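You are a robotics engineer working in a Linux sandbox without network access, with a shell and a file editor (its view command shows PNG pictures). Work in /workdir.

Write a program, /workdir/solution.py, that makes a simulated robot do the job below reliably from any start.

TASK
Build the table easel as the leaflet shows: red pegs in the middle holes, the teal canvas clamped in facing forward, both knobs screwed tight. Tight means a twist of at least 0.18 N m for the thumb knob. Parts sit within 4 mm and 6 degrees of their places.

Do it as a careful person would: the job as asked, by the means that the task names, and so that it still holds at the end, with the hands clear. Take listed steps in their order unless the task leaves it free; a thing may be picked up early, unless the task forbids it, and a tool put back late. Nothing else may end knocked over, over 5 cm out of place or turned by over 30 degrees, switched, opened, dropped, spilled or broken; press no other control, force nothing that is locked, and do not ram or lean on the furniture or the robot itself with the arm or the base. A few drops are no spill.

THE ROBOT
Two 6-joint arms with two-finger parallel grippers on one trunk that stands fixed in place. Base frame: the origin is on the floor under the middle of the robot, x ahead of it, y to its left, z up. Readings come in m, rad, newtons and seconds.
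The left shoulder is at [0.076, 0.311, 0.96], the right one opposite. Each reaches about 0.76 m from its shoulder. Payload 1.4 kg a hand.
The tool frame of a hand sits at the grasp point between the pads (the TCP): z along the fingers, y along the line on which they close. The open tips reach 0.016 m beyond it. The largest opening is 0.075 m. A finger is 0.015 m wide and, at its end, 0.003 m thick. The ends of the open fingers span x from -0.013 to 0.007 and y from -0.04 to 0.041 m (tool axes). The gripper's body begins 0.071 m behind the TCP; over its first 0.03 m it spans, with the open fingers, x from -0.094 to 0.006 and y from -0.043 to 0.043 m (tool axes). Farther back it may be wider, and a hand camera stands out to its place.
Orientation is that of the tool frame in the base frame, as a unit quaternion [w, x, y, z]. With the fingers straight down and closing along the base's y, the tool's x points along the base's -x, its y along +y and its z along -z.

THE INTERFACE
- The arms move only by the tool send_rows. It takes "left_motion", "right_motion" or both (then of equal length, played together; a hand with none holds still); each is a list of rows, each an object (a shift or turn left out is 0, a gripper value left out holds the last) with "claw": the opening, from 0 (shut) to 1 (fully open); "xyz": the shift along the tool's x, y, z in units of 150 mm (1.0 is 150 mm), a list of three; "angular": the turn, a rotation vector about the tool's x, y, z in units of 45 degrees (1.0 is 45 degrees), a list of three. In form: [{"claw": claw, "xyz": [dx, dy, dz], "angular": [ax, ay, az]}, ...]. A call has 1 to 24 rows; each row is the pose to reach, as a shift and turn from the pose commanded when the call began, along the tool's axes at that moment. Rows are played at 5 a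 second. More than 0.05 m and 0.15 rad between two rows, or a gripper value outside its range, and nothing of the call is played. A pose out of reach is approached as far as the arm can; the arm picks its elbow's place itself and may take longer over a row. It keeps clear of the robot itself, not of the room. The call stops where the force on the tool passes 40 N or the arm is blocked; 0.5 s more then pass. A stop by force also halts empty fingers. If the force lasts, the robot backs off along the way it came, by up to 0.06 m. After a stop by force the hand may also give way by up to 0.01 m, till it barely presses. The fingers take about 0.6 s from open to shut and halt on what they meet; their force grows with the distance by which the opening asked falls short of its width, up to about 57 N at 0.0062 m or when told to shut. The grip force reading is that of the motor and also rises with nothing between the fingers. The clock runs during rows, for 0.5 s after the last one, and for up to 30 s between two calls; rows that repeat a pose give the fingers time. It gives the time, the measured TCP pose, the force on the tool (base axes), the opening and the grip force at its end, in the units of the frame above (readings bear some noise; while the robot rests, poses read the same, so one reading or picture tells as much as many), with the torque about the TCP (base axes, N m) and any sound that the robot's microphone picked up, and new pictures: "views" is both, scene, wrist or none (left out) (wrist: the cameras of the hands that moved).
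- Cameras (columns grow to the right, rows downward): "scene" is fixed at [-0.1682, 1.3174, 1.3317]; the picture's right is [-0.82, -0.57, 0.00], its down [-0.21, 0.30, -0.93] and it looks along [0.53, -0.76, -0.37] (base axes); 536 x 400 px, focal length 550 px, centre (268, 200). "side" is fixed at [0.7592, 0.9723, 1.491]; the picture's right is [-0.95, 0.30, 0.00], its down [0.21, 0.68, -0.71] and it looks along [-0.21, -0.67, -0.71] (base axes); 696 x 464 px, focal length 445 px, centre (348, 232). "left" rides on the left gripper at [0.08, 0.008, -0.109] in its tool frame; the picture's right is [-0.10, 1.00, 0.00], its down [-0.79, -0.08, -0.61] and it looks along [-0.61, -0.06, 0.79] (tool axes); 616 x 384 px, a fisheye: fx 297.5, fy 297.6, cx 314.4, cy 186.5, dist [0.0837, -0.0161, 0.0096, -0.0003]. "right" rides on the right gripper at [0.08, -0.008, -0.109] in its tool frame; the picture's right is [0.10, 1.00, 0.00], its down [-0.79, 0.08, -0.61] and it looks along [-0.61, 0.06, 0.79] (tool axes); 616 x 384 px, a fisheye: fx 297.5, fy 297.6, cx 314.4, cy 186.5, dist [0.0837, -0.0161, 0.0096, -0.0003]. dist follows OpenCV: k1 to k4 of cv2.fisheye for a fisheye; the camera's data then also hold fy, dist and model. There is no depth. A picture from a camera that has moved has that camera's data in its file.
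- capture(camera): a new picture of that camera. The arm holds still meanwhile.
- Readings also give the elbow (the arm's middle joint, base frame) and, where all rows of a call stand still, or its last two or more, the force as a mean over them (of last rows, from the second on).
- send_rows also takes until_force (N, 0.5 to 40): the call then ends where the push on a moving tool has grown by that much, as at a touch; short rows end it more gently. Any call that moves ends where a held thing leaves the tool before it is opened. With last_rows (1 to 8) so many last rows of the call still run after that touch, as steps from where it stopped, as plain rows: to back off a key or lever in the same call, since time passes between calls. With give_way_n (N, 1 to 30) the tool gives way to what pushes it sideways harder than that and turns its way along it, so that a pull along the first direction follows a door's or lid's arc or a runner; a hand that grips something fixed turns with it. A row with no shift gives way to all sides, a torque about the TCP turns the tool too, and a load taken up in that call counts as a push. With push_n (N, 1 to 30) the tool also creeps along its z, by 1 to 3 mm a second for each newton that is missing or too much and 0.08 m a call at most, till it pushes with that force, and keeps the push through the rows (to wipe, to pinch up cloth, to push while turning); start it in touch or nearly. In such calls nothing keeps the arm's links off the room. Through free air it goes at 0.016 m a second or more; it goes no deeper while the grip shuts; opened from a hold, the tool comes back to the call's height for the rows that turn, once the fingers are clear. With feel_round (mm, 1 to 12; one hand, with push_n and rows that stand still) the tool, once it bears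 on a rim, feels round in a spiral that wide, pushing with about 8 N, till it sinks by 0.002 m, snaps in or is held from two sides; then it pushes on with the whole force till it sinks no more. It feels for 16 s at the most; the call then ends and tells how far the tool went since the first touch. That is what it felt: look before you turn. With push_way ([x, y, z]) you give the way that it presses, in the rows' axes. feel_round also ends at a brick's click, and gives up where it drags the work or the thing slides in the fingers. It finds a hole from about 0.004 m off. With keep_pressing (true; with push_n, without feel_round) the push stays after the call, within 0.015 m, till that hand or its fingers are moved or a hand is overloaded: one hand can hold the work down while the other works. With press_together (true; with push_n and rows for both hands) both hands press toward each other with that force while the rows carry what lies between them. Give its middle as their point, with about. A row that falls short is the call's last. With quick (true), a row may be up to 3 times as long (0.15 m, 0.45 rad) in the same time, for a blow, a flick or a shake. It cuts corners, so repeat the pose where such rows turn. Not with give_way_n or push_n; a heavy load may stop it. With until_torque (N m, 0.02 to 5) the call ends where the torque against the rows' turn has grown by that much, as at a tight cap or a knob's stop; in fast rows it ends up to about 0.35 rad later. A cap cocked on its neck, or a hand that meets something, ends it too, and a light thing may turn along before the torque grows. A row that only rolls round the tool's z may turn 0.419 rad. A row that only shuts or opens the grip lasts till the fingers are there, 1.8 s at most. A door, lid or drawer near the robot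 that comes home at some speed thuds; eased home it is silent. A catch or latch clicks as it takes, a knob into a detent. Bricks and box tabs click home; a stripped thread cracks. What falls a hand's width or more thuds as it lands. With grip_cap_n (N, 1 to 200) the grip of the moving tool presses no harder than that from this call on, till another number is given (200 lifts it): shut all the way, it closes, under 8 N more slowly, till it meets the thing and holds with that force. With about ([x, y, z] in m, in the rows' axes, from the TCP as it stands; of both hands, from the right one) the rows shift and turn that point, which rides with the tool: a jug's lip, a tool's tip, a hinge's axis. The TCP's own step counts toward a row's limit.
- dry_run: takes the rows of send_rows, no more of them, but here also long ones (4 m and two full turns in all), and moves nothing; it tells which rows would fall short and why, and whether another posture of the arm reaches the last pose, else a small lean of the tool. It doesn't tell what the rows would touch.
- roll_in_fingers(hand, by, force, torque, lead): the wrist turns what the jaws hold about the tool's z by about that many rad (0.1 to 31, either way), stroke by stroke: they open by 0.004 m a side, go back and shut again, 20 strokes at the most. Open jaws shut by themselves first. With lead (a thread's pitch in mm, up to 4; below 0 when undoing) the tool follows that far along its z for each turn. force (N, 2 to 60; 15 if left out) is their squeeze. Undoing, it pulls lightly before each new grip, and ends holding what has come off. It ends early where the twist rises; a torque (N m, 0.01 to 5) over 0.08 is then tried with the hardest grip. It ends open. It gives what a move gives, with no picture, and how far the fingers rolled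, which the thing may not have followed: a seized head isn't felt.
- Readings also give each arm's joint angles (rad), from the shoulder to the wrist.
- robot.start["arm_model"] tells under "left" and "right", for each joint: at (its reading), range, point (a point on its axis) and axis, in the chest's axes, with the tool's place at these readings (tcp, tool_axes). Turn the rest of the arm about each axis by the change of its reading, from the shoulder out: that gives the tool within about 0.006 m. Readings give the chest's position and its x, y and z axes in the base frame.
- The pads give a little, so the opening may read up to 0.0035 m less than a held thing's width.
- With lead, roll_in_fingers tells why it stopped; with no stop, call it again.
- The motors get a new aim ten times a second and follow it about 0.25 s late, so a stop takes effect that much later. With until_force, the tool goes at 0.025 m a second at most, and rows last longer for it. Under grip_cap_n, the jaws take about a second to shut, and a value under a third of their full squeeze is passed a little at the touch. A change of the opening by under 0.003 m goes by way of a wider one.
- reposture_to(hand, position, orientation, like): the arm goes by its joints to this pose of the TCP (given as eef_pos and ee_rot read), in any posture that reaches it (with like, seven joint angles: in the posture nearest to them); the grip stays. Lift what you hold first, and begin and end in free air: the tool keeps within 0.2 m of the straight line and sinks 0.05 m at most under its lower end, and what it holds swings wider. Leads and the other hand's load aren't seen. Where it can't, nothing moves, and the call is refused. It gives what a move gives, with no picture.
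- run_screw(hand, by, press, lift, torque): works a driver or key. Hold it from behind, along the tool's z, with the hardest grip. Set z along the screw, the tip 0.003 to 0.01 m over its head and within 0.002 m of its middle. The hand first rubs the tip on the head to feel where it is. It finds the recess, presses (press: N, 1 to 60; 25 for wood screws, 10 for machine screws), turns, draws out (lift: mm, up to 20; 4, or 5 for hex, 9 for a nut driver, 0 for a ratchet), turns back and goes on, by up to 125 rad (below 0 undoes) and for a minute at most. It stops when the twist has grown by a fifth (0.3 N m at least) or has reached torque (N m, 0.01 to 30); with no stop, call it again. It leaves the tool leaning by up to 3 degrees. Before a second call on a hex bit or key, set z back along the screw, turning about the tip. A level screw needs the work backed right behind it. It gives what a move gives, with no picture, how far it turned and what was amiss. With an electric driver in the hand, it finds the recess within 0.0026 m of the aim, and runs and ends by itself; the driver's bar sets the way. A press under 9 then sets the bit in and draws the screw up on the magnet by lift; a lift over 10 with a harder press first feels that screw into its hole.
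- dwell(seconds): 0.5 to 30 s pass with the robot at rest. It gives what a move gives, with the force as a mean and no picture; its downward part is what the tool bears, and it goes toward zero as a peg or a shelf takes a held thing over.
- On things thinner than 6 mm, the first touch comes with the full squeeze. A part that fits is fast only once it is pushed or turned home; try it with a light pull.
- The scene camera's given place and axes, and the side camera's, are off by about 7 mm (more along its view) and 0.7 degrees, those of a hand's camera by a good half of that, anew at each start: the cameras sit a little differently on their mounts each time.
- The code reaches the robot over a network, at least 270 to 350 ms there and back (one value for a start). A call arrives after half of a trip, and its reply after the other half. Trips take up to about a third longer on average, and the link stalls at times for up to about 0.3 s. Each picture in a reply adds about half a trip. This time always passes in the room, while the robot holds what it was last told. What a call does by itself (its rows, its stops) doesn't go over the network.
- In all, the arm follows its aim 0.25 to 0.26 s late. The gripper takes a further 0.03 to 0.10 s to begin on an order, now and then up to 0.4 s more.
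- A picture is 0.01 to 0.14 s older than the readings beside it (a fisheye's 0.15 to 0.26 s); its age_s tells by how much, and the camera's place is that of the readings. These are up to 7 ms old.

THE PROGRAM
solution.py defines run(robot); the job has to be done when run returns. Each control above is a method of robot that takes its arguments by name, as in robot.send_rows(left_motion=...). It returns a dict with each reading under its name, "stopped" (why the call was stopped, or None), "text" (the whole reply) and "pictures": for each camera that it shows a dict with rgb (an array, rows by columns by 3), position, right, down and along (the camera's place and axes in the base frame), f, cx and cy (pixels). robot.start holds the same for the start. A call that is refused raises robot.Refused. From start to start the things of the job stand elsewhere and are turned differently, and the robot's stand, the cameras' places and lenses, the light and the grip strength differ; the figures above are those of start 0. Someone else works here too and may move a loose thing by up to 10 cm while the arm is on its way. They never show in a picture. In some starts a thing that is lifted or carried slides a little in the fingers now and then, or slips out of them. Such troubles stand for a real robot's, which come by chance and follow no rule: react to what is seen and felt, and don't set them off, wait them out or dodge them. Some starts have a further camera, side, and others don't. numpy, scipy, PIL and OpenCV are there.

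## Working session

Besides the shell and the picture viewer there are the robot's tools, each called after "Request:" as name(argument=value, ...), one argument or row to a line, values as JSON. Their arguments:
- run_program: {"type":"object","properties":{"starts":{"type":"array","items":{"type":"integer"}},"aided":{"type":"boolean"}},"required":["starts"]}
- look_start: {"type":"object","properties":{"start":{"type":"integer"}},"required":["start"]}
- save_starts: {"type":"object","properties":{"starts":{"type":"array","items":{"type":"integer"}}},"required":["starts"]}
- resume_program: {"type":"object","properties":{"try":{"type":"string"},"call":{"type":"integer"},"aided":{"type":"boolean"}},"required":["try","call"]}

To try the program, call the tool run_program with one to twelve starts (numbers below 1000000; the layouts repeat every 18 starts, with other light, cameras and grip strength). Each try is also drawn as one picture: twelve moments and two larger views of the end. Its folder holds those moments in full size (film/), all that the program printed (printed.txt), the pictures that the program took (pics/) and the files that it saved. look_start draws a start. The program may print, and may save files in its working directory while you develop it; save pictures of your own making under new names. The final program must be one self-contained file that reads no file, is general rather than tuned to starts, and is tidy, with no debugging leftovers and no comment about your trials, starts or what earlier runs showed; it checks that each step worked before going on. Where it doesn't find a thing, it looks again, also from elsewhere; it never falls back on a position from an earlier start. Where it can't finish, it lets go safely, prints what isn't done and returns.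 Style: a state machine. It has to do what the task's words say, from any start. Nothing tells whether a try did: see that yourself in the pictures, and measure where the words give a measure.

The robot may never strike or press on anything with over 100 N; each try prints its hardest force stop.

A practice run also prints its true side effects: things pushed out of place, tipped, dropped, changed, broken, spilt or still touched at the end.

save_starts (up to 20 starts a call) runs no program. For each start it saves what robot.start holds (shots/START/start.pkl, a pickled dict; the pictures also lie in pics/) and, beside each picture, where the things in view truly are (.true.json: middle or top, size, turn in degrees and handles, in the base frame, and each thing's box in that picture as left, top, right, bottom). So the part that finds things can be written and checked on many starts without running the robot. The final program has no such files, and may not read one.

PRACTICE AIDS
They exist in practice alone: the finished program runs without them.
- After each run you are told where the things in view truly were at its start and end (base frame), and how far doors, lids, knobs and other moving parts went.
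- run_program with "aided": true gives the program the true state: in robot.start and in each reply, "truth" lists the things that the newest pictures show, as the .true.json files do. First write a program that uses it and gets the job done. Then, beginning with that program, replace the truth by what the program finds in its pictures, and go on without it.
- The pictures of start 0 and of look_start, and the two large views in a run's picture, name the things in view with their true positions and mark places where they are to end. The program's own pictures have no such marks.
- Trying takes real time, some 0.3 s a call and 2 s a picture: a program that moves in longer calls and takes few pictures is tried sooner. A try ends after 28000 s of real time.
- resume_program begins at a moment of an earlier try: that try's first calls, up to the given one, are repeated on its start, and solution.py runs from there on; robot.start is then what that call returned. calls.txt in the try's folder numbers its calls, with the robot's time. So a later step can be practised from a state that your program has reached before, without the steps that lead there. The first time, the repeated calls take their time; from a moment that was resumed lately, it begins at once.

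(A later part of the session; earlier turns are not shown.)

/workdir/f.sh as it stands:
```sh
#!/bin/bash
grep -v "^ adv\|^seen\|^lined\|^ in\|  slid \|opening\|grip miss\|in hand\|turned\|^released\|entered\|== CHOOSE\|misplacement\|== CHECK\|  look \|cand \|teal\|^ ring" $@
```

```bash
cd /workdir; cat src/j_hands.py; cat dev.py | head -120
```

```text
from i_stand import *

# ---------------------------------------------------------------- handling parts

ON_TABLE = vec(0.002, 0.002, 2e-4, 1e-3, 1e-3, 0.02)
IN_HAND = vec(0.0015, 0.0005, 0.0015, 0.012, 0.03, 0.012)
BUMPED = vec(0.001, 0.001, 0, 0, 0, 0.008)
LOST = 2
LIGHT = ("upright", "peg", "ledge", "clamp", "rail", "knob", "cup")


def table_points(belief, region):
    x, y = np.meshgrid(np.linspace(*region[:2], 16), np.linspace(*region[2:], 20))
    points = np.column_stack([x.ravel(), y.ravel(), np.full(x.size, TABLE_Z + 0.015)])
    return points[belief.table.depth(points) < 0] if belief.table else points


class Hands(Driver):
    """Looks at parts, picks them up, sets them down and slides the easel."""

    def __init__(self, robot):
        super().__init__(robot)
        self.planner, self.views = Planner(self.belief), {}

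    def look(self, arm, needed=None):
        """Take a picture, or two if nothing fits the first, and learn where the things near the
        camera are. Tells how well the needed body fits."""
        for _ in range(2):
            view = self.views[arm] = self.picture(arm)
            eye = self.belief.camera(view)[:3, 3]
            near = [b for b in self.belief.bodies if b is needed or norm(b.middle - eye) < 0.25 + 2 * b.shape.radius]
            fits = self.belief.observe(view, sorted(near, key=lambda b: (b.kind != "foot", -b.shape.radius)), needed)
            self.seen(arm, view, fits)  #D
            telling = [fit.quality for fit in fits.values() if fit.lines > 15]
            if len(telling) < 2 or np.median(telling) > NO_FIT:
                break
        return fits.get(needed)

    def lose(self, body, text):
        body.missed = LOST
        raise Trouble(f"the {body.kind} {text}")

    def cover(self, points, count):
        """Take up to so many pictures that between them show these points on the table."""
        views, wanted, random = [], np.ones(len(points)), self.belief.random
        for _ in range(count):
            options, placed = [], self.belief.placed(self.arms.values())
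            for arm in self.arms.values():
                room = self.room(arm)
                room.other = None
                for target in random.choice(points, 4, p=wanted / wanted.sum()):
                    options += [(shown(arm, q, points, placed), arm, q)
                                for q in vantages(arm, target, room, (0.17, 0.42), random)[:8]]
            for shows, arm, q in sorted(options, key=lambda option: -option[0] @ wanted)[:3]:
                try:
                    self.park(self.other(arm))
                    self.travel(arm, q, opening=None if self.belief.held(arm) else FULL_OPENING, patience=60)
                except Trouble:
                    continue
                self.look(arm)
                views.append(self.views[arm])
                wanted *= 1 - 0.9 * shows
                break
            if len(views) > 1 and wanted.mean() < 0.12:
                break
        return views

    def watch(self, arm, points, bodies, lines=(), shunned=()):
        """Bring the arm's camera to a good look at two bodies, clear of the poses that the other
        hand is to go through. Tells whether it could."""
        other, room = self.other(arm), self.room(arm, FULL_OPENING)
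        held = self.belief.held(other)
        room.obstacles += [(shape, T) for T in lines for shape in (jaws(40), PALM, CAMERA)]
        room.obstacles += [(held.shape, T @ held.local) for T in lines if held]
        postures = best_vantages(self.belief, arm, other, points, bodies, room)
        for q in [q for q in postures if all(joint_way(q, old) > 0.12 for old in shunned)][:6]:
            try:
                self.travel(arm, q, opening=None if self.belief.held(arm) else FULL_OPENING, patience=40)
                return True
            except Trouble:
                pass
        return False

    def views_of(self, arm, bodies, point, count=2):
        """Look at two bodies, near this point, from up to so many sides."""
        views = []
        for _ in range(count):
            if self.watch(arm, [point], bodies, shunned=[view.q for view in views]):
                self.look(arm, bodies[1])
                views.append(self.views[arm])
        return views

    def park(self, arm):
        """Take the arm out to its side; if the other arm is in the way, that one goes first."""
        if joint_way(arm.q, parked(arm)) < 0.03:
            return
        try:
            self.travel(arm, parked(arm), patience=120)
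        except Trouble:
            self.travel(self.other(arm), parked(self.other(arm)))
            self.travel(arm, parked(arm))

    def go(self, arm, T, **options):
        """Travel to a pose of the tool; the other arm makes way if it has to."""
        q = arm.solve(T)[0]
        alone = self.room(arm, FULL_OPENING)
        alone.obstacles = []
        way = np.linspace(arm.q, q, 12)
        near_other = alone.gaps(way, True)
        alone.other = None
        if (near_other < alone.gaps(way, True)).any():
            self.park(self.other(arm))
        self.travel(arm, q, **options)

    def withdraw(self, arm, up=EZ):
        """Take the hand straight away from the things round it."""
        T, room, best = arm.tool(), self.room(arm), None
        x, z = T[:3, 0], T[:3, 2]
        for way in (up, up - z, -z, x - z, -x - z, x, -x, 0.4 * x - z, -0.4 * x - z):
            for length in (0.03, 0.05):
                goal = moved(T, unit(way) * length)
                Q, spare = arm.solve(np.array([blend(T, goal, s) for s in np.linspace(0, 1, 8)]))
                gaps = room.gaps(Q, True)
                worth = (min(room.gaps(Q[-1])[0], 0.02) + 3 * min(gaps.min() - min(gaps[0], 0.004), 0)
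                         + 0.1 * min(spare.min() - 0.03, 0) - 0.05 * length)
                if best is None or worth > best[0]:
                    best = worth, goal
        arm.bias = np.zeros(6)
        self.line(arm, best[1], 0.05)

    def widest_opening(self, arm, q, width):
        """How far the jaws may open round something this wide, in this posture."""
        options = [opening_for(width, side) for side in (0.013, 0.010, 0.007)]
        gaps = [min(self.room(arm, o).gaps(q, True)[0], 0.008) for o in options]
        return options[np.argmax(np.round(gaps, 3))]

    def has_moved(self, body, view):
        """Whether the view shows a lying body plainly better somewhere else nearby; if so, it is put there."""
        belief, (x, y, _), reach = self.belief, body.middle, 0.11 + body.shape.radius
        with belief.lacking([body]):
            T = find(belief, [view], body.kind, (x - reach, x + reach, y - reach, y + reach))
            if T is None or norm(apply(T, body.shape.middle) - body.middle) < 0.008:
                return False
            there, here = (support(belief, [view], body.kind, at, rest_doubt(body.kind, at)) for at in (T, body.pose))
        print("  moved?", body.kind, there, here, T[:3, 3] * 1e3)  #D
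        if there[0] / (there[1] + 3) < max(here[0] / (here[1] + 3) + 0.12, GOOD_FIT):
            return False
        belief.put(body, None, T, rest_doubt(body.kind, T))
        learn_from(belief, [view], body)
        body.missed = 0
        return True

    def confirm(self, arm, body, least):
        """Look whether a body still lies where it did."""
        block = self.belief.block_under(body) if body.kind == "canvas" else None
        fit = self.look(arm, block or body)
        if fit.lines > 10 and fit.quality < 0.75 and body.parent is None and body.kind in LIGHT:
            if self.has_moved(body, self.views[arm]):
                raise Trouble(f"the {body.kind} has been moved")
        if fit.lines > 10 and fit.quality < least:
            self.lose(block or body, "is not where it was")
        return fit.quality

    def grip(self, body, hold, way=EZ):
        """Take hold of a body where it is, coming in against this way."""
        arm, belief = hold.arm, self.belief
        if body.parent is None:
            belief.loosen(body, ON_TABLE * vec(1, 1, 0, 0, 0, 1))
        opening = self.widest_opening(arm, arm.solve(body.pose @ hold.T)[0], hold.opening(0))
        self.go(arm, moved(body.pose @ hold.T, LIFT * way), opening=opening)
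        quality = self.confirm(arm, body, NO_FIT)
        self.hover(arm, moved(body.pose @ hold.T, 0.018 * way))
        self.confirm(arm, body, FAIR_FIT if quality < FAIR_FIT else 0.0)
        self.close_on(body, hold.arm, hold.T, hold.grasp.width, hold.skew)
        slid = (inv(body.pose @ hold.T) @ arm.tool())[:3, 3] * vec(1, 0, 1)
        belief.put(body, arm, arm.tool() @ inv(hold.grasp.T @ shift(*slid)), np.zeros(6))
        belief.loosen(body, IN_HAND, arm.tool())
        belief.loosen(body, (0, 0, 0, 0, 0, hold.skew / 3), shift(*arm.tool()[:3, 3]))

    def close_on(self, body, arm, tool, width, skew=0.0):
        """Glide to this pose on the body and shut the jaws; they have to meet it at this width."""
        for _ in range(3):
            self.glide(arm, body.pose @ tool, 0.004)
            miss = apart(arm.tool(), body.pose @ tool)[0]
            if miss < 0.002:
                break
        print("  grip miss", delta(body.pose @ tool, arm.tool()))  #D
        if miss > 0.006:
            raise Trouble(f"the fingers stop {miss * 1000:.0f} mm from their place on the {body.kind}")
        before = arm.opening
        self.jaws_to(arm, 0.0)
        shut = arm.opening
        print("  opening %.1f" % (shut * 1e3))  #D
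        if not -0.004 < shut - width < 0.002 + 0.015 * abs(skew):
            self.jaws_to(arm, before)
            self.lose(body, f"should hold the jaws {width * 1000:.0f} mm apart, but they shut to {shut * 1000:.0f} mm")

    def pick(self, body, hold):
        """Grip a body and lift it. The canvas takes its block along as it turns into the jaws."""
        block = self.belief.block_under(body) if body.kind == "canvas" else None
        offset = block and inv(body.pose) @ block.pose
        self.grip(body, hold)
        if block:
            self.belief.put(block, None, laid_flat(block, body.pose @ offset), ON_TABLE * vec(2, 2, 1, 1, 1, 3))
        before = body.local  #D
        start = hold.arm.tool()
        self.line(hold.arm, moved(start, LIFT * EZ))
        fit = self.look(hold.arm, body)
        print("  in hand change", delta(before, body.local))  #D
        if fit.lines > 25 and fit.quality < NO_FIT + 0.1:
            self.glide(hold.arm, start, 0.004)
            self.let_go(body, None, body.last_rest, ON_TABLE)
            self.withdraw(hold.arm)
            self.lose(body, "does not sit in the fingers as it should")

    def as_held(self, body):
        """The hold in which the body now truly sits."""
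        return Hold(body.parent, Grasp(inv(body.local), body.parent.opening + 0.001, 0.0), np.eye(4), 1.0)

    def let_go(self, body, parent, T, doubt):
        arm = body.parent
        self.relax(arm)
        self.belief.put(body, parent, T, doubt)
        self.jaws_to(arm, self.widest_opening(arm, arm.q, arm.opening))
        arm.bias = np.zeros(6)

    def set_down(self, body, spot):
        arm, grasp = body.parent, self.as_held(body).grasp
        tools = [moved(spot, rise * EZ) @ hold.T for rise in (0, 0.003, 0.006)
                 for hold in self.planner.picks(body, moved(spot, rise * EZ), choices=[grasp], arms=[arm])
                 if abs((spot @ hold.T)[2, 1]) < 0.2]
        if not tools:
            raise Trouble(f"the {body.kind} cannot be set down as it is held")
        self.go(arm, moved(tools[0], 0.03 * EZ), speed=0.15)
        self.look(arm, body)
        self.hover(arm, moved(tools[0], 0.008 * EZ))
        self.glide(arm, moved(tools[0], -0.002 * EZ))
        self.let_go(body, None, laid_flat(body, body.pose), ON_TABLE)
        self.withdraw(arm)
        fit = self.look(arm, body)
        if fit.lines > 10 and fit.quality < NO_FIT:
            body.missed = LOST

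    def slide(self, foot, hold, path):
        """Take hold of the easel's foot and slide it along the table through these poses."""
        arm = hold.arm
        self.park(self.other(arm))
        self.grip(foot, hold)
        try:
            for T in path[1:] + path[-1:]:
                self.follow(arm, self.straight(arm, arm.tool(arm.aim), T @ hold.T, 4), 0.06)
                arm.bias = arm.bias + 0.7 * np.clip(arm.aim - arm.q, -0.04, 0.04)
                print("  slid", delta(T, foot.pose), arm.bias * 1e3)  #D
                if apart(T, foot.pose)[0] > 0.013:
                    break
        finally:
            self.let_go(foot, None, laid_flat(foot, foot.pose), ON_TABLE * vec(2, 2, 1, 1, 1, 2))
        self.withdraw(arm)
        self.look(arm, foot)
        print("  easel at", delta(path[-1], foot.pose))  #D
# offline helpers that work with the real modules
import sys; sys.path.insert(0,'/workdir/src')
from lg import *
import glob,os
import re
for _f in sorted(glob.glob('/workdir/src/*.py')): exec(compile(re.sub(r'^from [a-z]_\w+ import \*','',open(_f).read(),flags=re.M),_f,'exec'))
from truth import things
import time
import time as _time
KIND={'easel foot':'foot','easel upright':'upright','stop peg':'peg','palette cup':'cup','easel ledge':'ledge','teal canvas':'canvas','canvas clamp':'clamp','head rail':'rail','thumb knob':'knob','peg block':'peg block','canvas block':'canvas block','easel leaflet':'leaflet'}
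def true_pose(x):
    c=x['centre'];y=rad(x['yaw']);k=KIND[x['name']]
    if k=='upright': return flat(c[0],c[1],0.747,y)@turn(EX,-np.pi/2)@shift(0,0,-0.1335)
    if k=='peg': return flat(*c,y)@turn(EX,PEGSIGN*rad(x['tilt']))@shift(0,0,0.002)
    return flat(c[0],c[1],x['foot_top_z'][0],y)
PEGSIGN=-1
def pic(p): return {**p,'rgb':img(p)[:,:,::-1]} if 'png' in p else p
def overlay(B,view,s=2,bodies=None,box=None,gamma=0.75,fingers=False,none=False):
    im=cv2.resize((255*(view.image[:,:,::-1]/255).clip(0,1)**gamma).astype(np.uint8),None,fx=s,fy=s,interpolation=cv2.INTER_CUBIC)
    C=B.camera(view); eye=C[:3,3]
    items=[(b.shape,b.pose,B.scenery(view,b)) for b in (bodies or B.bodies)]
    if none: items=[]
    if fingers: items+=[(sh,T,[]) for sh,T in B.arms[view.hand].gripper()]
    for sh,T,oth in items:
        k,P,_,_=sh.edges_seen_from(apply(inv(T),eye)); P=P[~sh.hides(apply(inv(T),eye),sh.points[k],-0.0003)]; P=apply(T,P); P=P[~hidden(eye,P,oth,0)]
        Pc=apply(inv(C),P); Pc=Pc[Pc[:,2]>0.01]
        for u in (view.project(Pc)+.5)*s-.5:
            if 0<=u[0]<im.shape[1]-1 and 0<=u[1]<im.shape[0]-1: cv2.circle(im,(int(round(u[0])),int(round(u[1]))),1 if s>2.5 else 0,(255,255,0),-1)
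    if box: im=im[int(box[1]*s):int(box[3]*s),int(box[0]*s):int(box[2]*s)]
    return im
def start_belief(r):
    B=Belief({h:inv(meas(r,h))@camera_pose(r['pictures'][h]) for h in HANDS})
    for h in HANDS: B.arms[h].q=inverse(h,meas(r,h))[0]
    return B
def view_of(B,h,p):
    a=B.arms[h]; v=View(B.arms,h,pic(p)); a.table_colour=v.table_colour; return v
exec(open('/workdir/exp/dev.py').read())
import functools
@functools.lru_cache(3)
def looks(run):
    """(call index, hand, picture, belief after the look)"""
    out=[]; last=None
    for name,kw,r in load(run):
        if name=='capture': last=(kw['camera'],r['pictures'][kw['camera']])
        if name=='note' and kw['what']=='state' and last: out.append((r[0],*last,r[1])); last=None
    return out
def scene_at(item):
    n,h,p,st=item; B=thaw(st); return B,view_of(B,h,p)
def film(run,calls,s=1.25,cols=2,out='tmp/a.png',box=None,raw=False):
    ims=[]
    for it in looks(run):
        if it[0] in calls:
            B,v=scene_at(it); bx=box[it[0]] if isinstance(box,dict) else box
            im=np.ascontiguousarray(overlay(B,v,s,box=bx,none=raw))
            cv2.putText(im,'%d %s'%(it[0],it[1]),(5,20),0,0.6,(0,255,255),2); ims.append(im)
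    sheet(ims,cols,out)
def closeups(runs,kind,point,size=0.03,n=6,px=300,out='tmp/a.png',cols=6,cond=None,lines=True,gamma=0.75):
    """the nearest unhidden views of a point of a part, as virtual pinhole crops"""
    C_=[]
    for run in runs:
        for it in looks(run):
            B=thaw(it[3]); a=B.arms[it[1]]; v=a.lens; C=a.tool()@a.camera_in_tool()
            for b in B.all(kind):
                P=apply(b.pose,point); c=apply(inv(C),P)
                if c[2]<0.02 or not v.inside(v.project(c),25) or hidden(C[:3,3],P[None],[(o.shape,o.pose) for o in B.bodies if o is not b],0.003)[0]: continue
                d=unit(apply(inv(b.pose),C[:3,3])-point)
                if cond and not cond(b,d): continue
                C_.append((norm(c),d,run,it,B.bodies.index(b)))
    C_.sort(key=lambda x:x[0]); ch=[]
    for c in C_:
        if all(norm(c[1]-o[1])>0.2 for o in ch): ch.append(c)
    ims=[]
    for dist,d,run,it,k in ch[:n]:
        B,v=scene_at(it); b=B.bodies[k]; C=B.camera(v); eye=C[:3,3]; P=apply(b.pose,point)
        F=frame(eye,P-eye,-b.pose[:3,2] if abs(d[2])<0.9 else b.pose[:3,1]); u=(np.arange(px)-px/2+.5)/px*size
        G=np.dstack([*np.meshgrid(u,u),np.full((px,px),dist)])
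        im=sample(np.array(pic(it[2])['rgb'],np.float32),v.project(apply(inv(C)@F,G)),cv2.INTER_LANCZOS4); im=np.ascontiguousarray((255*(im[:,:,::-1]/255).clip(0,1)**gamma).astype(np.uint8))
        if lines:
            kk,Q,_,_=b.shape.edges_seen_from(apply(inv(b.pose),eye)); Q=Q[~b.shape.hides(apply(inv(b.pose),eye),b.shape.points[kk],-0.0003)]; Q=apply(inv(F)@b.pose,Q)
            for x,y in Q[:,:2]/Q[:,2:]*dist/size*px+px/2: cv2.circle(im,(int(x),int(y)),1,(255,255,0),-1)
        cv2.putText(im,'%s %d d%.0f'%(run[5:],it[0],dist*1e3),(3,12),0,0.4,(0,255,255)); ims.append(im)
    sheet(ims,cols,out)
Arm.recent={}
def jobs(run): return [r for name,kw,r in load(run) if name=='note' and kw['what']=='job']
def job_at(run,call,state=None):
    it=[j for j in jobs(run) if j[0]==call and state in (None,j[1])][-1]; return thaw(it[2])
def job_from(B):
    J=Job.__new__(Job); J.hands=Hands.__new__(Hands); J.belief=J.hands.belief=B; J.planner=J.hands.planner=Planner(B); J.arms=J.hands.arms=B.arms
    J.steps=leaflet_steps(); J.places=sum(J.steps,[]); J.place=J.places[0]; J.count=collections.Counter(); J.shunned=[]; J.keep_out=[]; J.obstacle=None; return J
```

```bash
cd /workdir; for s in 123 124 125; do echo "=== $s"; ./f.sh runs/022_start$s/log.txt | grep "^==\|Trouble\|take\|slide\|fetch\|search\|clear" | tail -70 | cut -c1-150; done | head -230
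```

```text
=== 123
  search knob True [ 676.1  -47.8  750.0]  [([0.403, -0.05, 0.75], -176.0, 0), ([0.676, -0.061, 0.75], 25.0, 0)]
== SWEEP peg 3 call 229 t 563 cpu 154
== FETCH peg 3 call 229 t 563 cpu 154
  fetch peg 0.77 False
  take peg 0.83 right 6 skew 0 [ 394.4 -118.7  747.0]
== FETCH peg 3 call 247 t 604 cpu 160
  fetch peg 0.77 False
  take peg 1.05 left 34 skew 0 
== FIT peg 3 call 258 t 635 cpu 164
== SWEEP ledge 4 call 324 t 778 cpu 187
== FETCH ledge 4 call 324 t 778 cpu 187
  fetch ledge 0.88 False
  take ledge 0.72 left 103 skew 0 [ 497.8  532.9  740.0]
== FETCH ledge 4 call 342 t 825 cpu 191
  fetch ledge 0.88 False
  take ledge 0.92 left 110 skew 0 
== FIT ledge 4 call 352 t 849 cpu 193
== SWEEP canvas 5 call 390 t 938 cpu 200
== FETCH canvas 5 call 390 t 938 cpu 201
  fetch canvas 0.87 False
  take canvas 1.06 right 14 skew 0 
== FIT canvas 5 call 401 t 969 cpu 207
== SWEEP clamp 6 call 423 t 1015 cpu 217
== FETCH clamp 6 call 423 t 1015 cpu 217
  fetch clamp 0.89 False
  take clamp 0.94 left 65 skew 0 [ 538.6  439.2  740.0]
== FETCH clamp 6 call 442 t 1074 cpu 228
  fetch clamp 0.89 False
  take clamp 1.14 left 20 skew 0 
== FIT clamp 6 call 451 t 1095 cpu 230
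== SWEEP rail 7 call 482 t 1159 cpu 238
== FETCH rail 7 call 482 t 1159 cpu 238
  fetch rail 0.96 False
  take rail 1.33 left 15 skew 0 
== FIT rail 7 call 493 t 1188 cpu 241
== SWEEP knob 8 call 524 t 1247 cpu 249
== FETCH knob 8 call 524 t 1247 cpu 249
  fetch knob 0.98 False
  take knob 1.34 left 11 skew 0 
== FIT knob 8 call 534 t 1274 cpu 252
== TIGHTEN knob 8 call 579 t 1374 cpu 263
== SWEEP knob 9 call 815 t 1899 cpu 271
== FETCH knob 9 call 815 t 1899 cpu 271
  fetch knob 0.97 False
  take knob 1.31 right 11 skew 0 
== FIT knob 9 call 825 t 1926 cpu 274
== TIGHTEN knob 9 call 850 t 1980 cpu 281
== SWEEP cup 10 call 1004 t 2361 cpu 288
== FETCH cup 10 call 1004 t 2361 cpu 289
  fetch cup 0.73 False
  take cup 1.08 left 7 skew 0 
== FIT cup 11 call 1012 t 2382 cpu 292
== SEARCH cup 11 call 1056 t 2477 cpu 309
  search cup True [ 514.7 -214.0  754.0]  [([0.508, -0.225, 0.754], 17.0, 0), ([0.431, 0.141, 0.848], 69.0, 13)]
== SEARCH cup 11 call 1063 t 2501 cpu 314
  search cup True [ 425.0  152.4  849.5] on easel [([0.508, -0.225, 0.754], 17.0, 0), ([0.431, 0.141, 0.848], 69.0, 13)]
== ARRANGE canvas 5 call 1165 t 2737 cpu 359
  slide left 20 11 of 11
== ARRANGE canvas 5 call 1191 t 2819 cpu 382
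  slide left 20 4 of 4
Trouble while trying to slide the easel to where the hands can work on it: the fingers stop 27 mm from their place on the foot
   at close_on:2307 < grip:2292 < slide:2366 < arrange:3461
== RECOVER canvas 5 call 1200 t 2857 cpu 394
== FETCH cup 10 call 1207 t 2883 cpu 405
  fetch cup 0.96 False
  take cup 1.35 right 9 skew 0 
== FIT cup 10 call 1218 t 2911 cpu 408
== INSPECT cup 11 call 1255 t 2984 cpu 423
Trouble while trying to see whether the part is home, and push it home if not: the clamp meets nothing at its place
== RECOVER clamp 6 call 1369 t 3283 cpu 474
=== 124
== FETCH ledge 4 call 389 t 986 cpu 228
  fetch ledge 0.89 False
  take ledge 1.22 left 51 skew 0 
== FIT ledge 4 call 402 t 1025 cpu 233
== SWEEP canvas 5 call 444 t 1119 cpu 240
== FETCH canvas 5 call 444 t 1119 cpu 241
  fetch canvas 0.85 False
  take canvas 1.20 left 29 skew 0 
== FIT canvas 5 call 456 t 1156 cpu 247
== SWEEP clamp 6 call 475 t 1200 cpu 253
== FETCH clamp 6 call 475 t 1200 cpu 253
  fetch clamp 0.95 False
  take clamp 1.28 left 103 skew 0 
== FIT clamp 6 call 485 t 1227 cpu 255
== SWEEP rail 7 call 522 t 1301 cpu 264
== FETCH rail 7 call 522 t 1301 cpu 264
  fetch rail 0.99 False
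  take rail 1.35 left 4 skew 0 
== FIT rail 7 call 534 t 1335 cpu 268
== SWEEP knob 8 call 558 t 1385 cpu 273
== FETCH knob 8 call 558 t 1385 cpu 273
  fetch knob 0.98 False
  take knob 1.38 left 7 skew 0 
== FIT knob 8 call 568 t 1414 cpu 276
== TIGHTEN knob 8 call 595 t 1472 cpu 283
== SWEEP knob 9 call 721 t 1798 cpu 290
== FETCH knob 9 call 721 t 1798 cpu 290
  fetch knob 0.99 False
  take knob 1.35 left 9 skew 0 
== FIT knob 9 call 729 t 1815 cpu 292
== TIGHTEN knob 9 call 750 t 1862 cpu 297
== SWEEP cup 10 call 897 t 2227 cpu 304
== FETCH cup 10 call 897 t 2227 cpu 304
  fetch cup 0.68 False
  take cup 1.02 left 7 skew 0 
== FIT cup 10 call 906 t 2248 cpu 306
Trouble while trying to put the held part into its place: the cup does not go into its place
== RECOVER cup 10 call 1011 t 2498 cpu 329
== FIT cup 10 call 1013 t 2504 cpu 330
== ARRANGE canvas 5 call 1042 t 2570 cpu 340
  slide left 9 16 of 19
Trouble while trying to see whether the part is home, and push it home if not: no hand can get at the canvas to push it home
== RECOVER canvas 5 call 1069 t 2656 cpu 367
Trouble while trying to see whether the part is home, and push it home if not: no hand can get at the canvas to push it home
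== RECOVER canvas 5 call 1073 t 2665 cpu 370
Trouble while trying to see whether the part is home, and push it home if not: no hand can get at the canvas to push it home
== RECOVER canvas 5 call 1077 t 2673 cpu 372
== SWEEP cup 11 call 1081 t 2683 cpu 375
== FETCH cup 11 call 1081 t 2683 cpu 375
  fetch cup 0.81 False
  take cup 0.95 right 5 skew 0 [ 457.5  -12.2  740.0]
== FETCH cup 11 call 1098 t 2726 cpu 381
  fetch cup 0.80 False
  take cup 1.14 left 0 skew 0 
== FIT cup 11 call 1110 t 2760 cpu 384
== INSPECT cup 11 call 1132 t 2807 cpu 393
Trouble while trying to see whether the part is home, and push it home if not: the ledge meets nothing at its place
== RECOVER ledge 4 call 1166 t 2919 cpu 411
== FIT ledge 4 call 1167 t 2922 cpu 412
Trouble while trying to put the held part into its place: the ledge cannot go into its place as it is held
== RECOVER ledge 4 call 1167 t 2922 cpu 412
== PUT_DOWN ledge 4 call 1168 t 2925 cpu 412
Trouble while trying to put a held part back on the table: there is no spot on the table for the ledge
== RECOVER ledge 4 call 1168 t 2925 cpu 420
== PUT_DOWN ledge 4 call 1169 t 2936 cpu 421
Trouble while trying to put a held part back on the table: there is no spot on the table for the ledge
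== RECOVER ledge 4 call 1169 t 2936 cpu 428
== PUT_DOWN ledge 4 call 1170 t 2945 cpu 428
Trouble while trying to put a held part back on the table: there is no spot on the table for the ledge
== RECOVER ledge 4 call 1170 t 2945 cpu 436
=== 125
== FETCH clamp 6 call 363 t 921 cpu 253
  fetch clamp 0.95 False
  take clamp 1.13 left 63 skew 0 [ 451.1  308.1  740.0]
== FETCH clamp 6 call 384 t 977 cpu 261
  fetch clamp 0.95 False
  take clamp 1.33 left 85 skew 0 
== FIT clamp 6 call 392 t 993 cpu 263
== SWEEP rail 7 call 425 t 1063 cpu 271
== FETCH rail 7 call 425 t 1063 cpu 271
  fetch rail 0.98 False
  take rail 1.33 left 13 skew 0 
== FIT rail 7 call 436 t 1092 cpu 274
== SWEEP knob 8 call 461 t 1142 cpu 280
== FETCH knob 8 call 461 t 1142 cpu 280
  fetch knob 0.98 False
  take knob 1.38 left 7 skew 0 
== FIT knob 8 call 471 t 1170 cpu 283
== TIGHTEN knob 8 call 491 t 1215 cpu 289
== SWEEP knob 9 call 619 t 1535 cpu 295
== FETCH knob 9 call 619 t 1535 cpu 295
  fetch knob 0.98 False
  take knob 1.18 right 7 skew 0 [ 477.3 -113.5  740.0]
== FETCH knob 9 call 636 t 1578 cpu 301
  fetch knob 0.98 False
  take knob 1.38 left 9 skew 0 
== FIT knob 9 call 647 t 1608 cpu 306
== TIGHTEN knob 9 call 673 t 1660 cpu 313
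== SWEEP cup 10 call 815 t 2002 cpu 319
== FETCH cup 10 call 815 t 2002 cpu 319
  fetch cup 0.69 False
  take cup 1.01 right 9 skew 0 
== FIT cup 10 call 825 t 2026 cpu 323
Trouble while trying to put the held part into its place: the cup does not go into its place
== RECOVER cup 10 call 934 t 2290 cpu 356
== FIT cup 10 call 936 t 2297 cpu 358
Trouble while trying to put the held part into its place: the cup does not go into its place
== RECOVER cup 10 call 1036 t 2536 cpu 385
== PUT_DOWN cup 10 call 1040 t 2547 cpu 387
== FETCH cup 10 call 1050 t 2591 cpu 406
  fetch cup 0.65 False
  take cup 0.96 left 7 skew 0 
== FIT cup 10 call 1062 t 2644 cpu 430
== SEARCH cup 10 call 1122 t 2761 cpu 454
  search cup False [ 315.5  193.5  837.8] on easel [([0.32, 0.187, 0.821], 165.0, 39), ([0.686, 0.005, 0.754], 58.0, 0)]
Trouble while trying to look for a thing that is not where it was: the cup is nowhere to be seen
   at search:3203
== RECOVER cup 10 call 1159 t 2891 cpu 486
Trouble while trying to see whether the part is home, and push it home if not: no hand can get at the canvas to push it home
== RECOVER canvas 5 call 1163 t 2908 cpu 489
Trouble while trying to see whether the part is home, and push it home if not: no hand can get at the canvas to push it home
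== RECOVER canvas 5 call 1167 t 2919 cpu 492
Trouble while trying to see whether the part is home, and push it home if not: no hand can get at the canvas to push it home
== RECOVER canvas 5 call 1171 t 2932 cpu 495
Trouble while trying to see whether the part is home, and push it home if not: no hand can get at the canvas to push it home
== RECOVER canvas 5 call 1175 t 2940 cpu 498
== SWEEP cup 11 call 1179 t 2949 cpu 500
== FETCH cup 11 call 1179 t 2949 cpu 500
  fetch cup 0.91 False
== ARRANGE cup 11 call 1179 t 2949 cpu 501
  slide left 53 11 of 11
== FETCH cup 11 call 1204 t 3012 cpu 511
  fetch cup 0.97 True
Trouble while trying to pick up the next part: no hand can bring the cup to its place
   at unblock:3362 < fetch:3341
== RECOVER cup 11 call 1204 t 3012 cpu 514
== FETCH cup 11 call 1204 t 3012 cpu 514
  fetch cup 0.97 False
== ARRANGE cup 11 call 1204 t 3012 cpu 514
  slide left 9 6 of 19
  slide right 20 12 of 14
```

```bash
cd /workdir; ls runs/022_start123; ls runs/022_start123/film; cat moved.py; cat rel.py
```

```text
calls.txt
film
film.png
log.pkl
log.txt
pics
printed.txt
solution.py
00_0s.png
01_53s.png
02_145s.png
03_302s.png
04_486s.png
05_767s.png
06_1058s.png
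07_1305s.png
08_1607s.png
09_2197s.png
10_2706s.png
11_3284s.png
# when did things truly move (aided runs)
import sys; from lg import *
run=sys.argv[1]; last={}; n=0
for name,kw,r in load(run):
    if name=='note': continue
    if name!='start': n+=1
    if isinstance(r,dict):
        for x in r.get('truth',[]):
            if len(sys.argv)>2 and not any(k in x['name'] for k in sys.argv[2:]): continue
            L=last.setdefault(x['name'],[]); v=(tuple(x['centre']),x['yaw'],x['tilt'])
            if v not in L: L.append(v); print(n,name,x['name'],v)
# true poses of the easel's parts relative to their places, over time:  rel.py run kind
exec(open('/workdir/dev.py').read())
run,kinds=sys.argv[1],sys.argv[2:]; PL=sum(leaflet_steps(),[]); last={}; F=None; n=0
for name,kw,r in load(run):
    if name in('note','start') or not isinstance(r,dict): continue
    n+=1
    for x in r.get('truth',[]):
        if KIND[x['name']]=='foot': F=x
    for x in r.get('truth',[]):
        k=KIND[x['name']]
        if k in kinds and F:
            T=true_pose(F); c=apply(inv(T),x['centre'])
            P=min((p for p in PL if p.kind==k),key=lambda p:norm(apply(p.local,SHAPES[k].middle)-c)); d=(apply(inv(P.local),c)-SHAPES[k].middle)*1e3
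            if norm(d)<25:
                v=np.r_[d,(x['yaw']-F['yaw']+180)%360-180,x['tilt']]
                if id(P) not in last or np.abs(v-last[id(P)])[[0,1,2,4] if k in ROUND else slice(None)].max()>3.1: print(n,name,k,np.round(v,1)); last[id(P)]=v
```

```bash
cd /workdir; export OMP_NUM_THREADS=1 OPENBLAS_NUM_THREADS=1; for s in 123 124 125; do echo == $s; python3 moved.py runs/022_start$s peg ledge cup | awk '$1>800' | head -50; done
```

```text
== 123
801 send_rows stop peg ((0.477, 0.18, 0.827), 172.0, 83)
801 send_rows stop peg ((0.572, 0.208, 0.827), -160.0, 83)
801 send_rows easel ledge ((0.524, 0.198, 0.845), -163.0, 7)
804 send_rows stop peg ((0.477, 0.18, 0.827), 170.0, 83)
830 send_rows stop peg ((0.476, 0.179, 0.827), 170.0, 83)
830 send_rows stop peg ((0.572, 0.207, 0.827), -160.0, 83)
833 send_rows stop peg ((0.477, 0.179, 0.827), 170.0, 83)
867 send_rows stop peg ((0.571, 0.207, 0.827), -160.0, 83)
880 send_rows stop peg ((0.571, 0.207, 0.828), -160.0, 83)
936 send_rows stop peg ((0.476, 0.18, 0.827), 170.0, 83)
959 send_rows easel ledge ((0.523, 0.196, 0.845), -163.0, 8)
968 send_rows stop peg ((0.572, 0.207, 0.827), -159.0, 83)
991 send_rows stop peg ((0.476, 0.18, 0.827), 172.0, 83)
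991 send_rows stop peg ((0.571, 0.208, 0.827), -159.0, 83)
998 send_rows stop peg ((0.571, 0.207, 0.827), -159.0, 83)
1010 send_rows palette cup ((0.476, -0.131, 0.754), 63.0, 0)
1011 send_rows palette cup ((0.474, -0.129, 0.784), 63.0, 1)
1012 capture palette cup ((0.474, -0.129, 0.785), 63.0, 1)
1013 send_rows palette cup ((0.376, 0.075, 1.098), 66.0, 4)
1014 send_rows palette cup ((0.418, 0.166, 0.878), 67.0, 7)
1016 send_rows palette cup ((0.419, 0.166, 0.878), 67.0, 7)
1018 capture palette cup ((0.419, 0.166, 0.879), 67.0, 7)
1019 send_rows palette cup ((0.421, 0.167, 0.868), 67.0, 7)
1021 capture palette cup ((0.421, 0.166, 0.868), 67.0, 7)
1022 send_rows palette cup ((0.421, 0.166, 0.866), 67.0, 7)
1025 send_rows stop peg ((0.572, 0.207, 0.827), -159.0, 82)
1025 send_rows palette cup ((0.422, 0.166, 0.861), 67.0, 7)
1025 send_rows easel ledge ((0.523, 0.196, 0.845), -163.0, 11)
1026 send_rows palette cup ((0.423, 0.166, 0.861), 67.0, 7)
1027 send_rows palette cup ((0.421, 0.166, 0.859), 66.0, 7)
1028 send_rows stop peg ((0.572, 0.208, 0.827), -159.0, 82)
1028 send_rows palette cup ((0.421, 0.166, 0.858), 66.0, 7)
1028 send_rows easel ledge ((0.523, 0.196, 0.845), -163.0, 10)
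1029 send_rows stop peg ((0.476, 0.181, 0.827), 171.0, 83)
1029 send_rows palette cup ((0.421, 0.166, 0.858), 66.0, 6)
1029 send_rows easel ledge ((0.524, 0.196, 0.845), -164.0, 13)
1030 send_rows stop peg ((0.571, 0.208, 0.827), -160.0, 83)
1030 send_rows palette cup ((0.42, 0.166, 0.858), 66.0, 7)
1030 send_rows easel ledge ((0.523, 0.196, 0.845), -164.0, 12)
1031 send_rows stop peg ((0.476, 0.181, 0.827), 172.0, 83)
1031 send_rows palette cup ((0.42, 0.167, 0.857), 67.0, 7)
1031 send_rows easel ledge ((0.523, 0.196, 0.845), -164.0, 13)
1032 send_rows stop peg ((0.476, 0.181, 0.827), 173.0, 84)
1032 send_rows stop peg ((0.571, 0.208, 0.827), -159.0, 82)
1032 send_rows palette cup ((0.421, 0.167, 0.856), 67.0, 7)
1034 capture stop peg ((0.476, 0.182, 0.827), 173.0, 84)
1035 send_rows stop peg ((0.479, 0.179, 0.834), 163.0, 80)
1035 send_rows stop peg ((0.575, 0.204, 0.833), -159.0, 79)
1035 send_rows palette cup ((0.424, 0.163, 0.863), 65.0, 11)
1035 send_rows easel ledge ((0.527, 0.192, 0.851), -165.0, 16)
== 124
812 send_rows easel ledge ((0.48, 0.337, 0.845), 3.0, 7)
832 send_rows stop peg ((0.529, 0.344, 0.827), 9.0, 83)
840 send_rows stop peg ((0.431, 0.339, 0.828), 158.0, 83)
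846 send_rows stop peg ((0.43, 0.338, 0.827), 158.0, 83)
848 send_rows stop peg ((0.529, 0.344, 0.827), 9.0, 82)
860 send_rows stop peg ((0.43, 0.338, 0.827), 159.0, 83)
860 send_rows stop peg ((0.529, 0.344, 0.827), 8.0, 83)
868 send_rows stop peg ((0.43, 0.339, 0.828), 157.0, 83)
870 send_rows stop peg ((0.43, 0.339, 0.828), 158.0, 83)
905 send_rows palette cup ((0.383, -0.148, 0.786), -1.0, 1)
907 send_rows palette cup ((0.371, 0.293, 0.898), 113.0, 9)
908 send_rows palette cup ((0.371, 0.332, 0.878), 122.0, 7)
910 send_rows palette cup ((0.37, 0.332, 0.878), 123.0, 7)
913 send_rows palette cup ((0.374, 0.333, 0.869), 123.0, 7)
913 send_rows easel ledge ((0.481, 0.338, 0.845), 3.0, 11)
915 capture stop peg ((0.43, 0.338, 0.827), 157.0, 83)
916 send_rows palette cup ((0.375, 0.333, 0.868), 123.0, 7)
916 send_rows easel ledge ((0.481, 0.339, 0.845), 3.0, 11)
919 send_rows palette cup ((0.374, 0.332, 0.868), 123.0, 7)
922 send_rows stop peg ((0.431, 0.338, 0.827), 158.0, 83)
922 send_rows palette cup ((0.377, 0.333, 0.866), 123.0, 7)
922 send_rows easel ledge ((0.481, 0.339, 0.845), 3.0, 12)
923 send_rows palette cup ((0.377, 0.332, 0.865), 123.0, 7)
923 send_rows stop peg ((0.529, 0.343, 0.827), 9.0, 83)
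924 send_rows stop peg ((0.431, 0.338, 0.827), 159.0, 83)
924 send_rows palette cup ((0.377, 0.331, 0.864), 122.0, 7)
924 send_rows stop peg ((0.529, 0.343, 0.827), 9.0, 82)
925 send_rows stop peg ((0.431, 0.337, 0.827), 159.0, 83)
925 send_rows palette cup ((0.377, 0.33, 0.863), 122.0, 7)
925 send_rows easel ledge ((0.481, 0.338, 0.844), 3.0, 8)
926 send_rows palette cup ((0.377, 0.33, 0.863), 121.0, 8)
927 send_rows palette cup ((0.376, 0.331, 0.863), 122.0, 7)
928 send_rows palette cup ((0.375, 0.331, 0.863), 122.0, 7)
929 send_rows stop peg ((0.431, 0.337, 0.827), 160.0, 84)
929 send_rows stop peg ((0.53, 0.343, 0.827), 9.0, 82)
930 send_rows palette cup ((0.375, 0.331, 0.862), 122.0, 7)
931 send_rows stop peg ((0.431, 0.337, 0.827), 160.0, 83)
931 send_rows palette cup ((0.373, 0.332, 0.864), 122.0, 7)
932 send_rows palette cup ((0.373, 0.332, 0.865), 122.0, 7)
934 send_rows palette cup ((0.374, 0.332, 0.867), 122.0, 8)
938 capture stop peg ((0.53, 0.343, 0.827), 9.0, 83)
939 capture stop peg ((0.431, 0.337, 0.828), 160.0, 83)
940 send_rows stop peg ((0.431, 0.337, 0.828), 160.0, 84)
940 send_rows palette cup ((0.374, 0.327, 0.868), 122.0, 13)
940 send_rows stop peg ((0.529, 0.343, 0.827), 8.0, 83)
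940 send_rows easel ledge ((0.48, 0.34, 0.844), 2.0, 12)
941 capture palette cup ((0.374, 0.327, 0.869), 122.0, 13)
943 send_rows stop peg ((0.43, 0.338, 0.828), 161.0, 84)
943 send_rows palette cup ((0.376, 0.329, 0.867), 122.0, 12)
943 send_rows easel ledge ((0.48, 0.34, 0.844), 2.0, 13)
== 125
823 send_rows palette cup ((0.412, -0.256, 0.754), -7.0, 1)
824 send_rows palette cup ((0.412, -0.256, 0.793), -7.0, 0)
826 send_rows palette cup ((0.277, 0.14, 0.967), 76.0, 7)
827 send_rows palette cup ((0.311, 0.152, 0.873), 77.0, 8)
831 send_rows palette cup ((0.313, 0.157, 0.869), 78.0, 6)
831 send_rows stop peg ((0.441, 0.065, 0.827), -66.0, 82)
831 send_rows easel ledge ((0.4, 0.092, 0.845), -36.0, 13)
834 send_rows palette cup ((0.311, 0.157, 0.874), 78.0, 13)
834 send_rows easel ledge ((0.4, 0.091, 0.845), -37.0, 10)
836 capture easel ledge ((0.4, 0.092, 0.845), -37.0, 10)
837 send_rows palette cup ((0.313, 0.16, 0.874), 78.0, 12)
837 send_rows easel ledge ((0.4, 0.092, 0.845), -36.0, 11)
839 capture easel ledge ((0.4, 0.092, 0.845), -36.0, 12)
840 send_rows palette cup ((0.315, 0.162, 0.873), 77.0, 10)
841 send_rows palette cup ((0.314, 0.16, 0.873), 77.0, 12)
842 send_rows palette cup ((0.314, 0.161, 0.873), 78.0, 11)
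842 send_rows stop peg ((0.441, 0.064, 0.827), -66.0, 82)
843 send_rows stop peg ((0.36, 0.123, 0.827), -31.0, 83)
843 send_rows palette cup ((0.313, 0.164, 0.861), 78.0, 10)
843 send_rows stop peg ((0.441, 0.064, 0.827), -68.0, 82)
844 send_rows stop peg ((0.36, 0.123, 0.827), -32.0, 83)
844 send_rows palette cup ((0.313, 0.165, 0.861), 78.0, 10)
845 send_rows easel ledge ((0.4, 0.092, 0.845), -37.0, 11)
846 send_rows stop peg ((0.36, 0.123, 0.827), -32.0, 84)
846 send_rows stop peg ((0.441, 0.064, 0.827), -67.0, 82)
847 send_rows palette cup ((0.313, 0.166, 0.861), 78.0, 10)
848 send_rows easel ledge ((0.4, 0.092, 0.845), -37.0, 12)
849 send_rows stop peg ((0.359, 0.122, 0.827), -32.0, 83)
849 send_rows palette cup ((0.313, 0.167, 0.861), 79.0, 11)
850 send_rows stop peg ((0.359, 0.122, 0.828), -32.0, 84)
850 send_rows easel ledge ((0.4, 0.092, 0.844), -37.0, 13)
852 send_rows stop peg ((0.359, 0.121, 0.828), -33.0, 84)
852 send_rows palette cup ((0.312, 0.163, 0.862), 78.0, 12)
855 send_rows stop peg ((0.359, 0.121, 0.828), -33.0, 85)
855 send_rows palette cup ((0.313, 0.163, 0.863), 78.0, 12)
857 capture stop peg ((0.441, 0.064, 0.827), -66.0, 83)
858 send_rows stop peg ((0.359, 0.12, 0.829), -33.0, 85)
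858 send_rows palette cup ((0.313, 0.161, 0.863), 78.0, 13)
858 send_rows stop peg ((0.441, 0.063, 0.827), -65.0, 83)
858 send_rows easel ledge ((0.4, 0.091, 0.845), -37.0, 12)
859 capture stop peg ((0.441, 0.063, 0.827), -64.0, 83)
861 send_rows stop peg ((0.358, 0.12, 0.828), -34.0, 85)
861 send_rows palette cup ((0.313, 0.163, 0.862), 78.0, 11)
861 send_rows stop peg ((0.441, 0.063, 0.827), -66.0, 82)
861 send_rows easel ledge ((0.4, 0.092, 0.845), -37.0, 13)
862 send_rows stop peg ((0.358, 0.12, 0.828), -34.0, 86)
862 send_rows palette cup ((0.314, 0.164, 0.862), 78.0, 11)
862 send_rows stop peg ((0.441, 0.063, 0.827), -67.0, 82)
863 send_rows palette cup ((0.313, 0.164, 0.861), 78.0, 11)
864 send_rows stop peg ((0.358, 0.119, 0.828), -34.0, 86)Traceback (most recent call last):
  File "/workdir/moved.py", line 11, in <module>
    if v not in L: L.append(v); print(n,name,x['name'],v)
                                ~~~~~^^^^^^^^^^^^^^^^^^^^
BrokenPipeError: [Errno 32] Broken pipe
```

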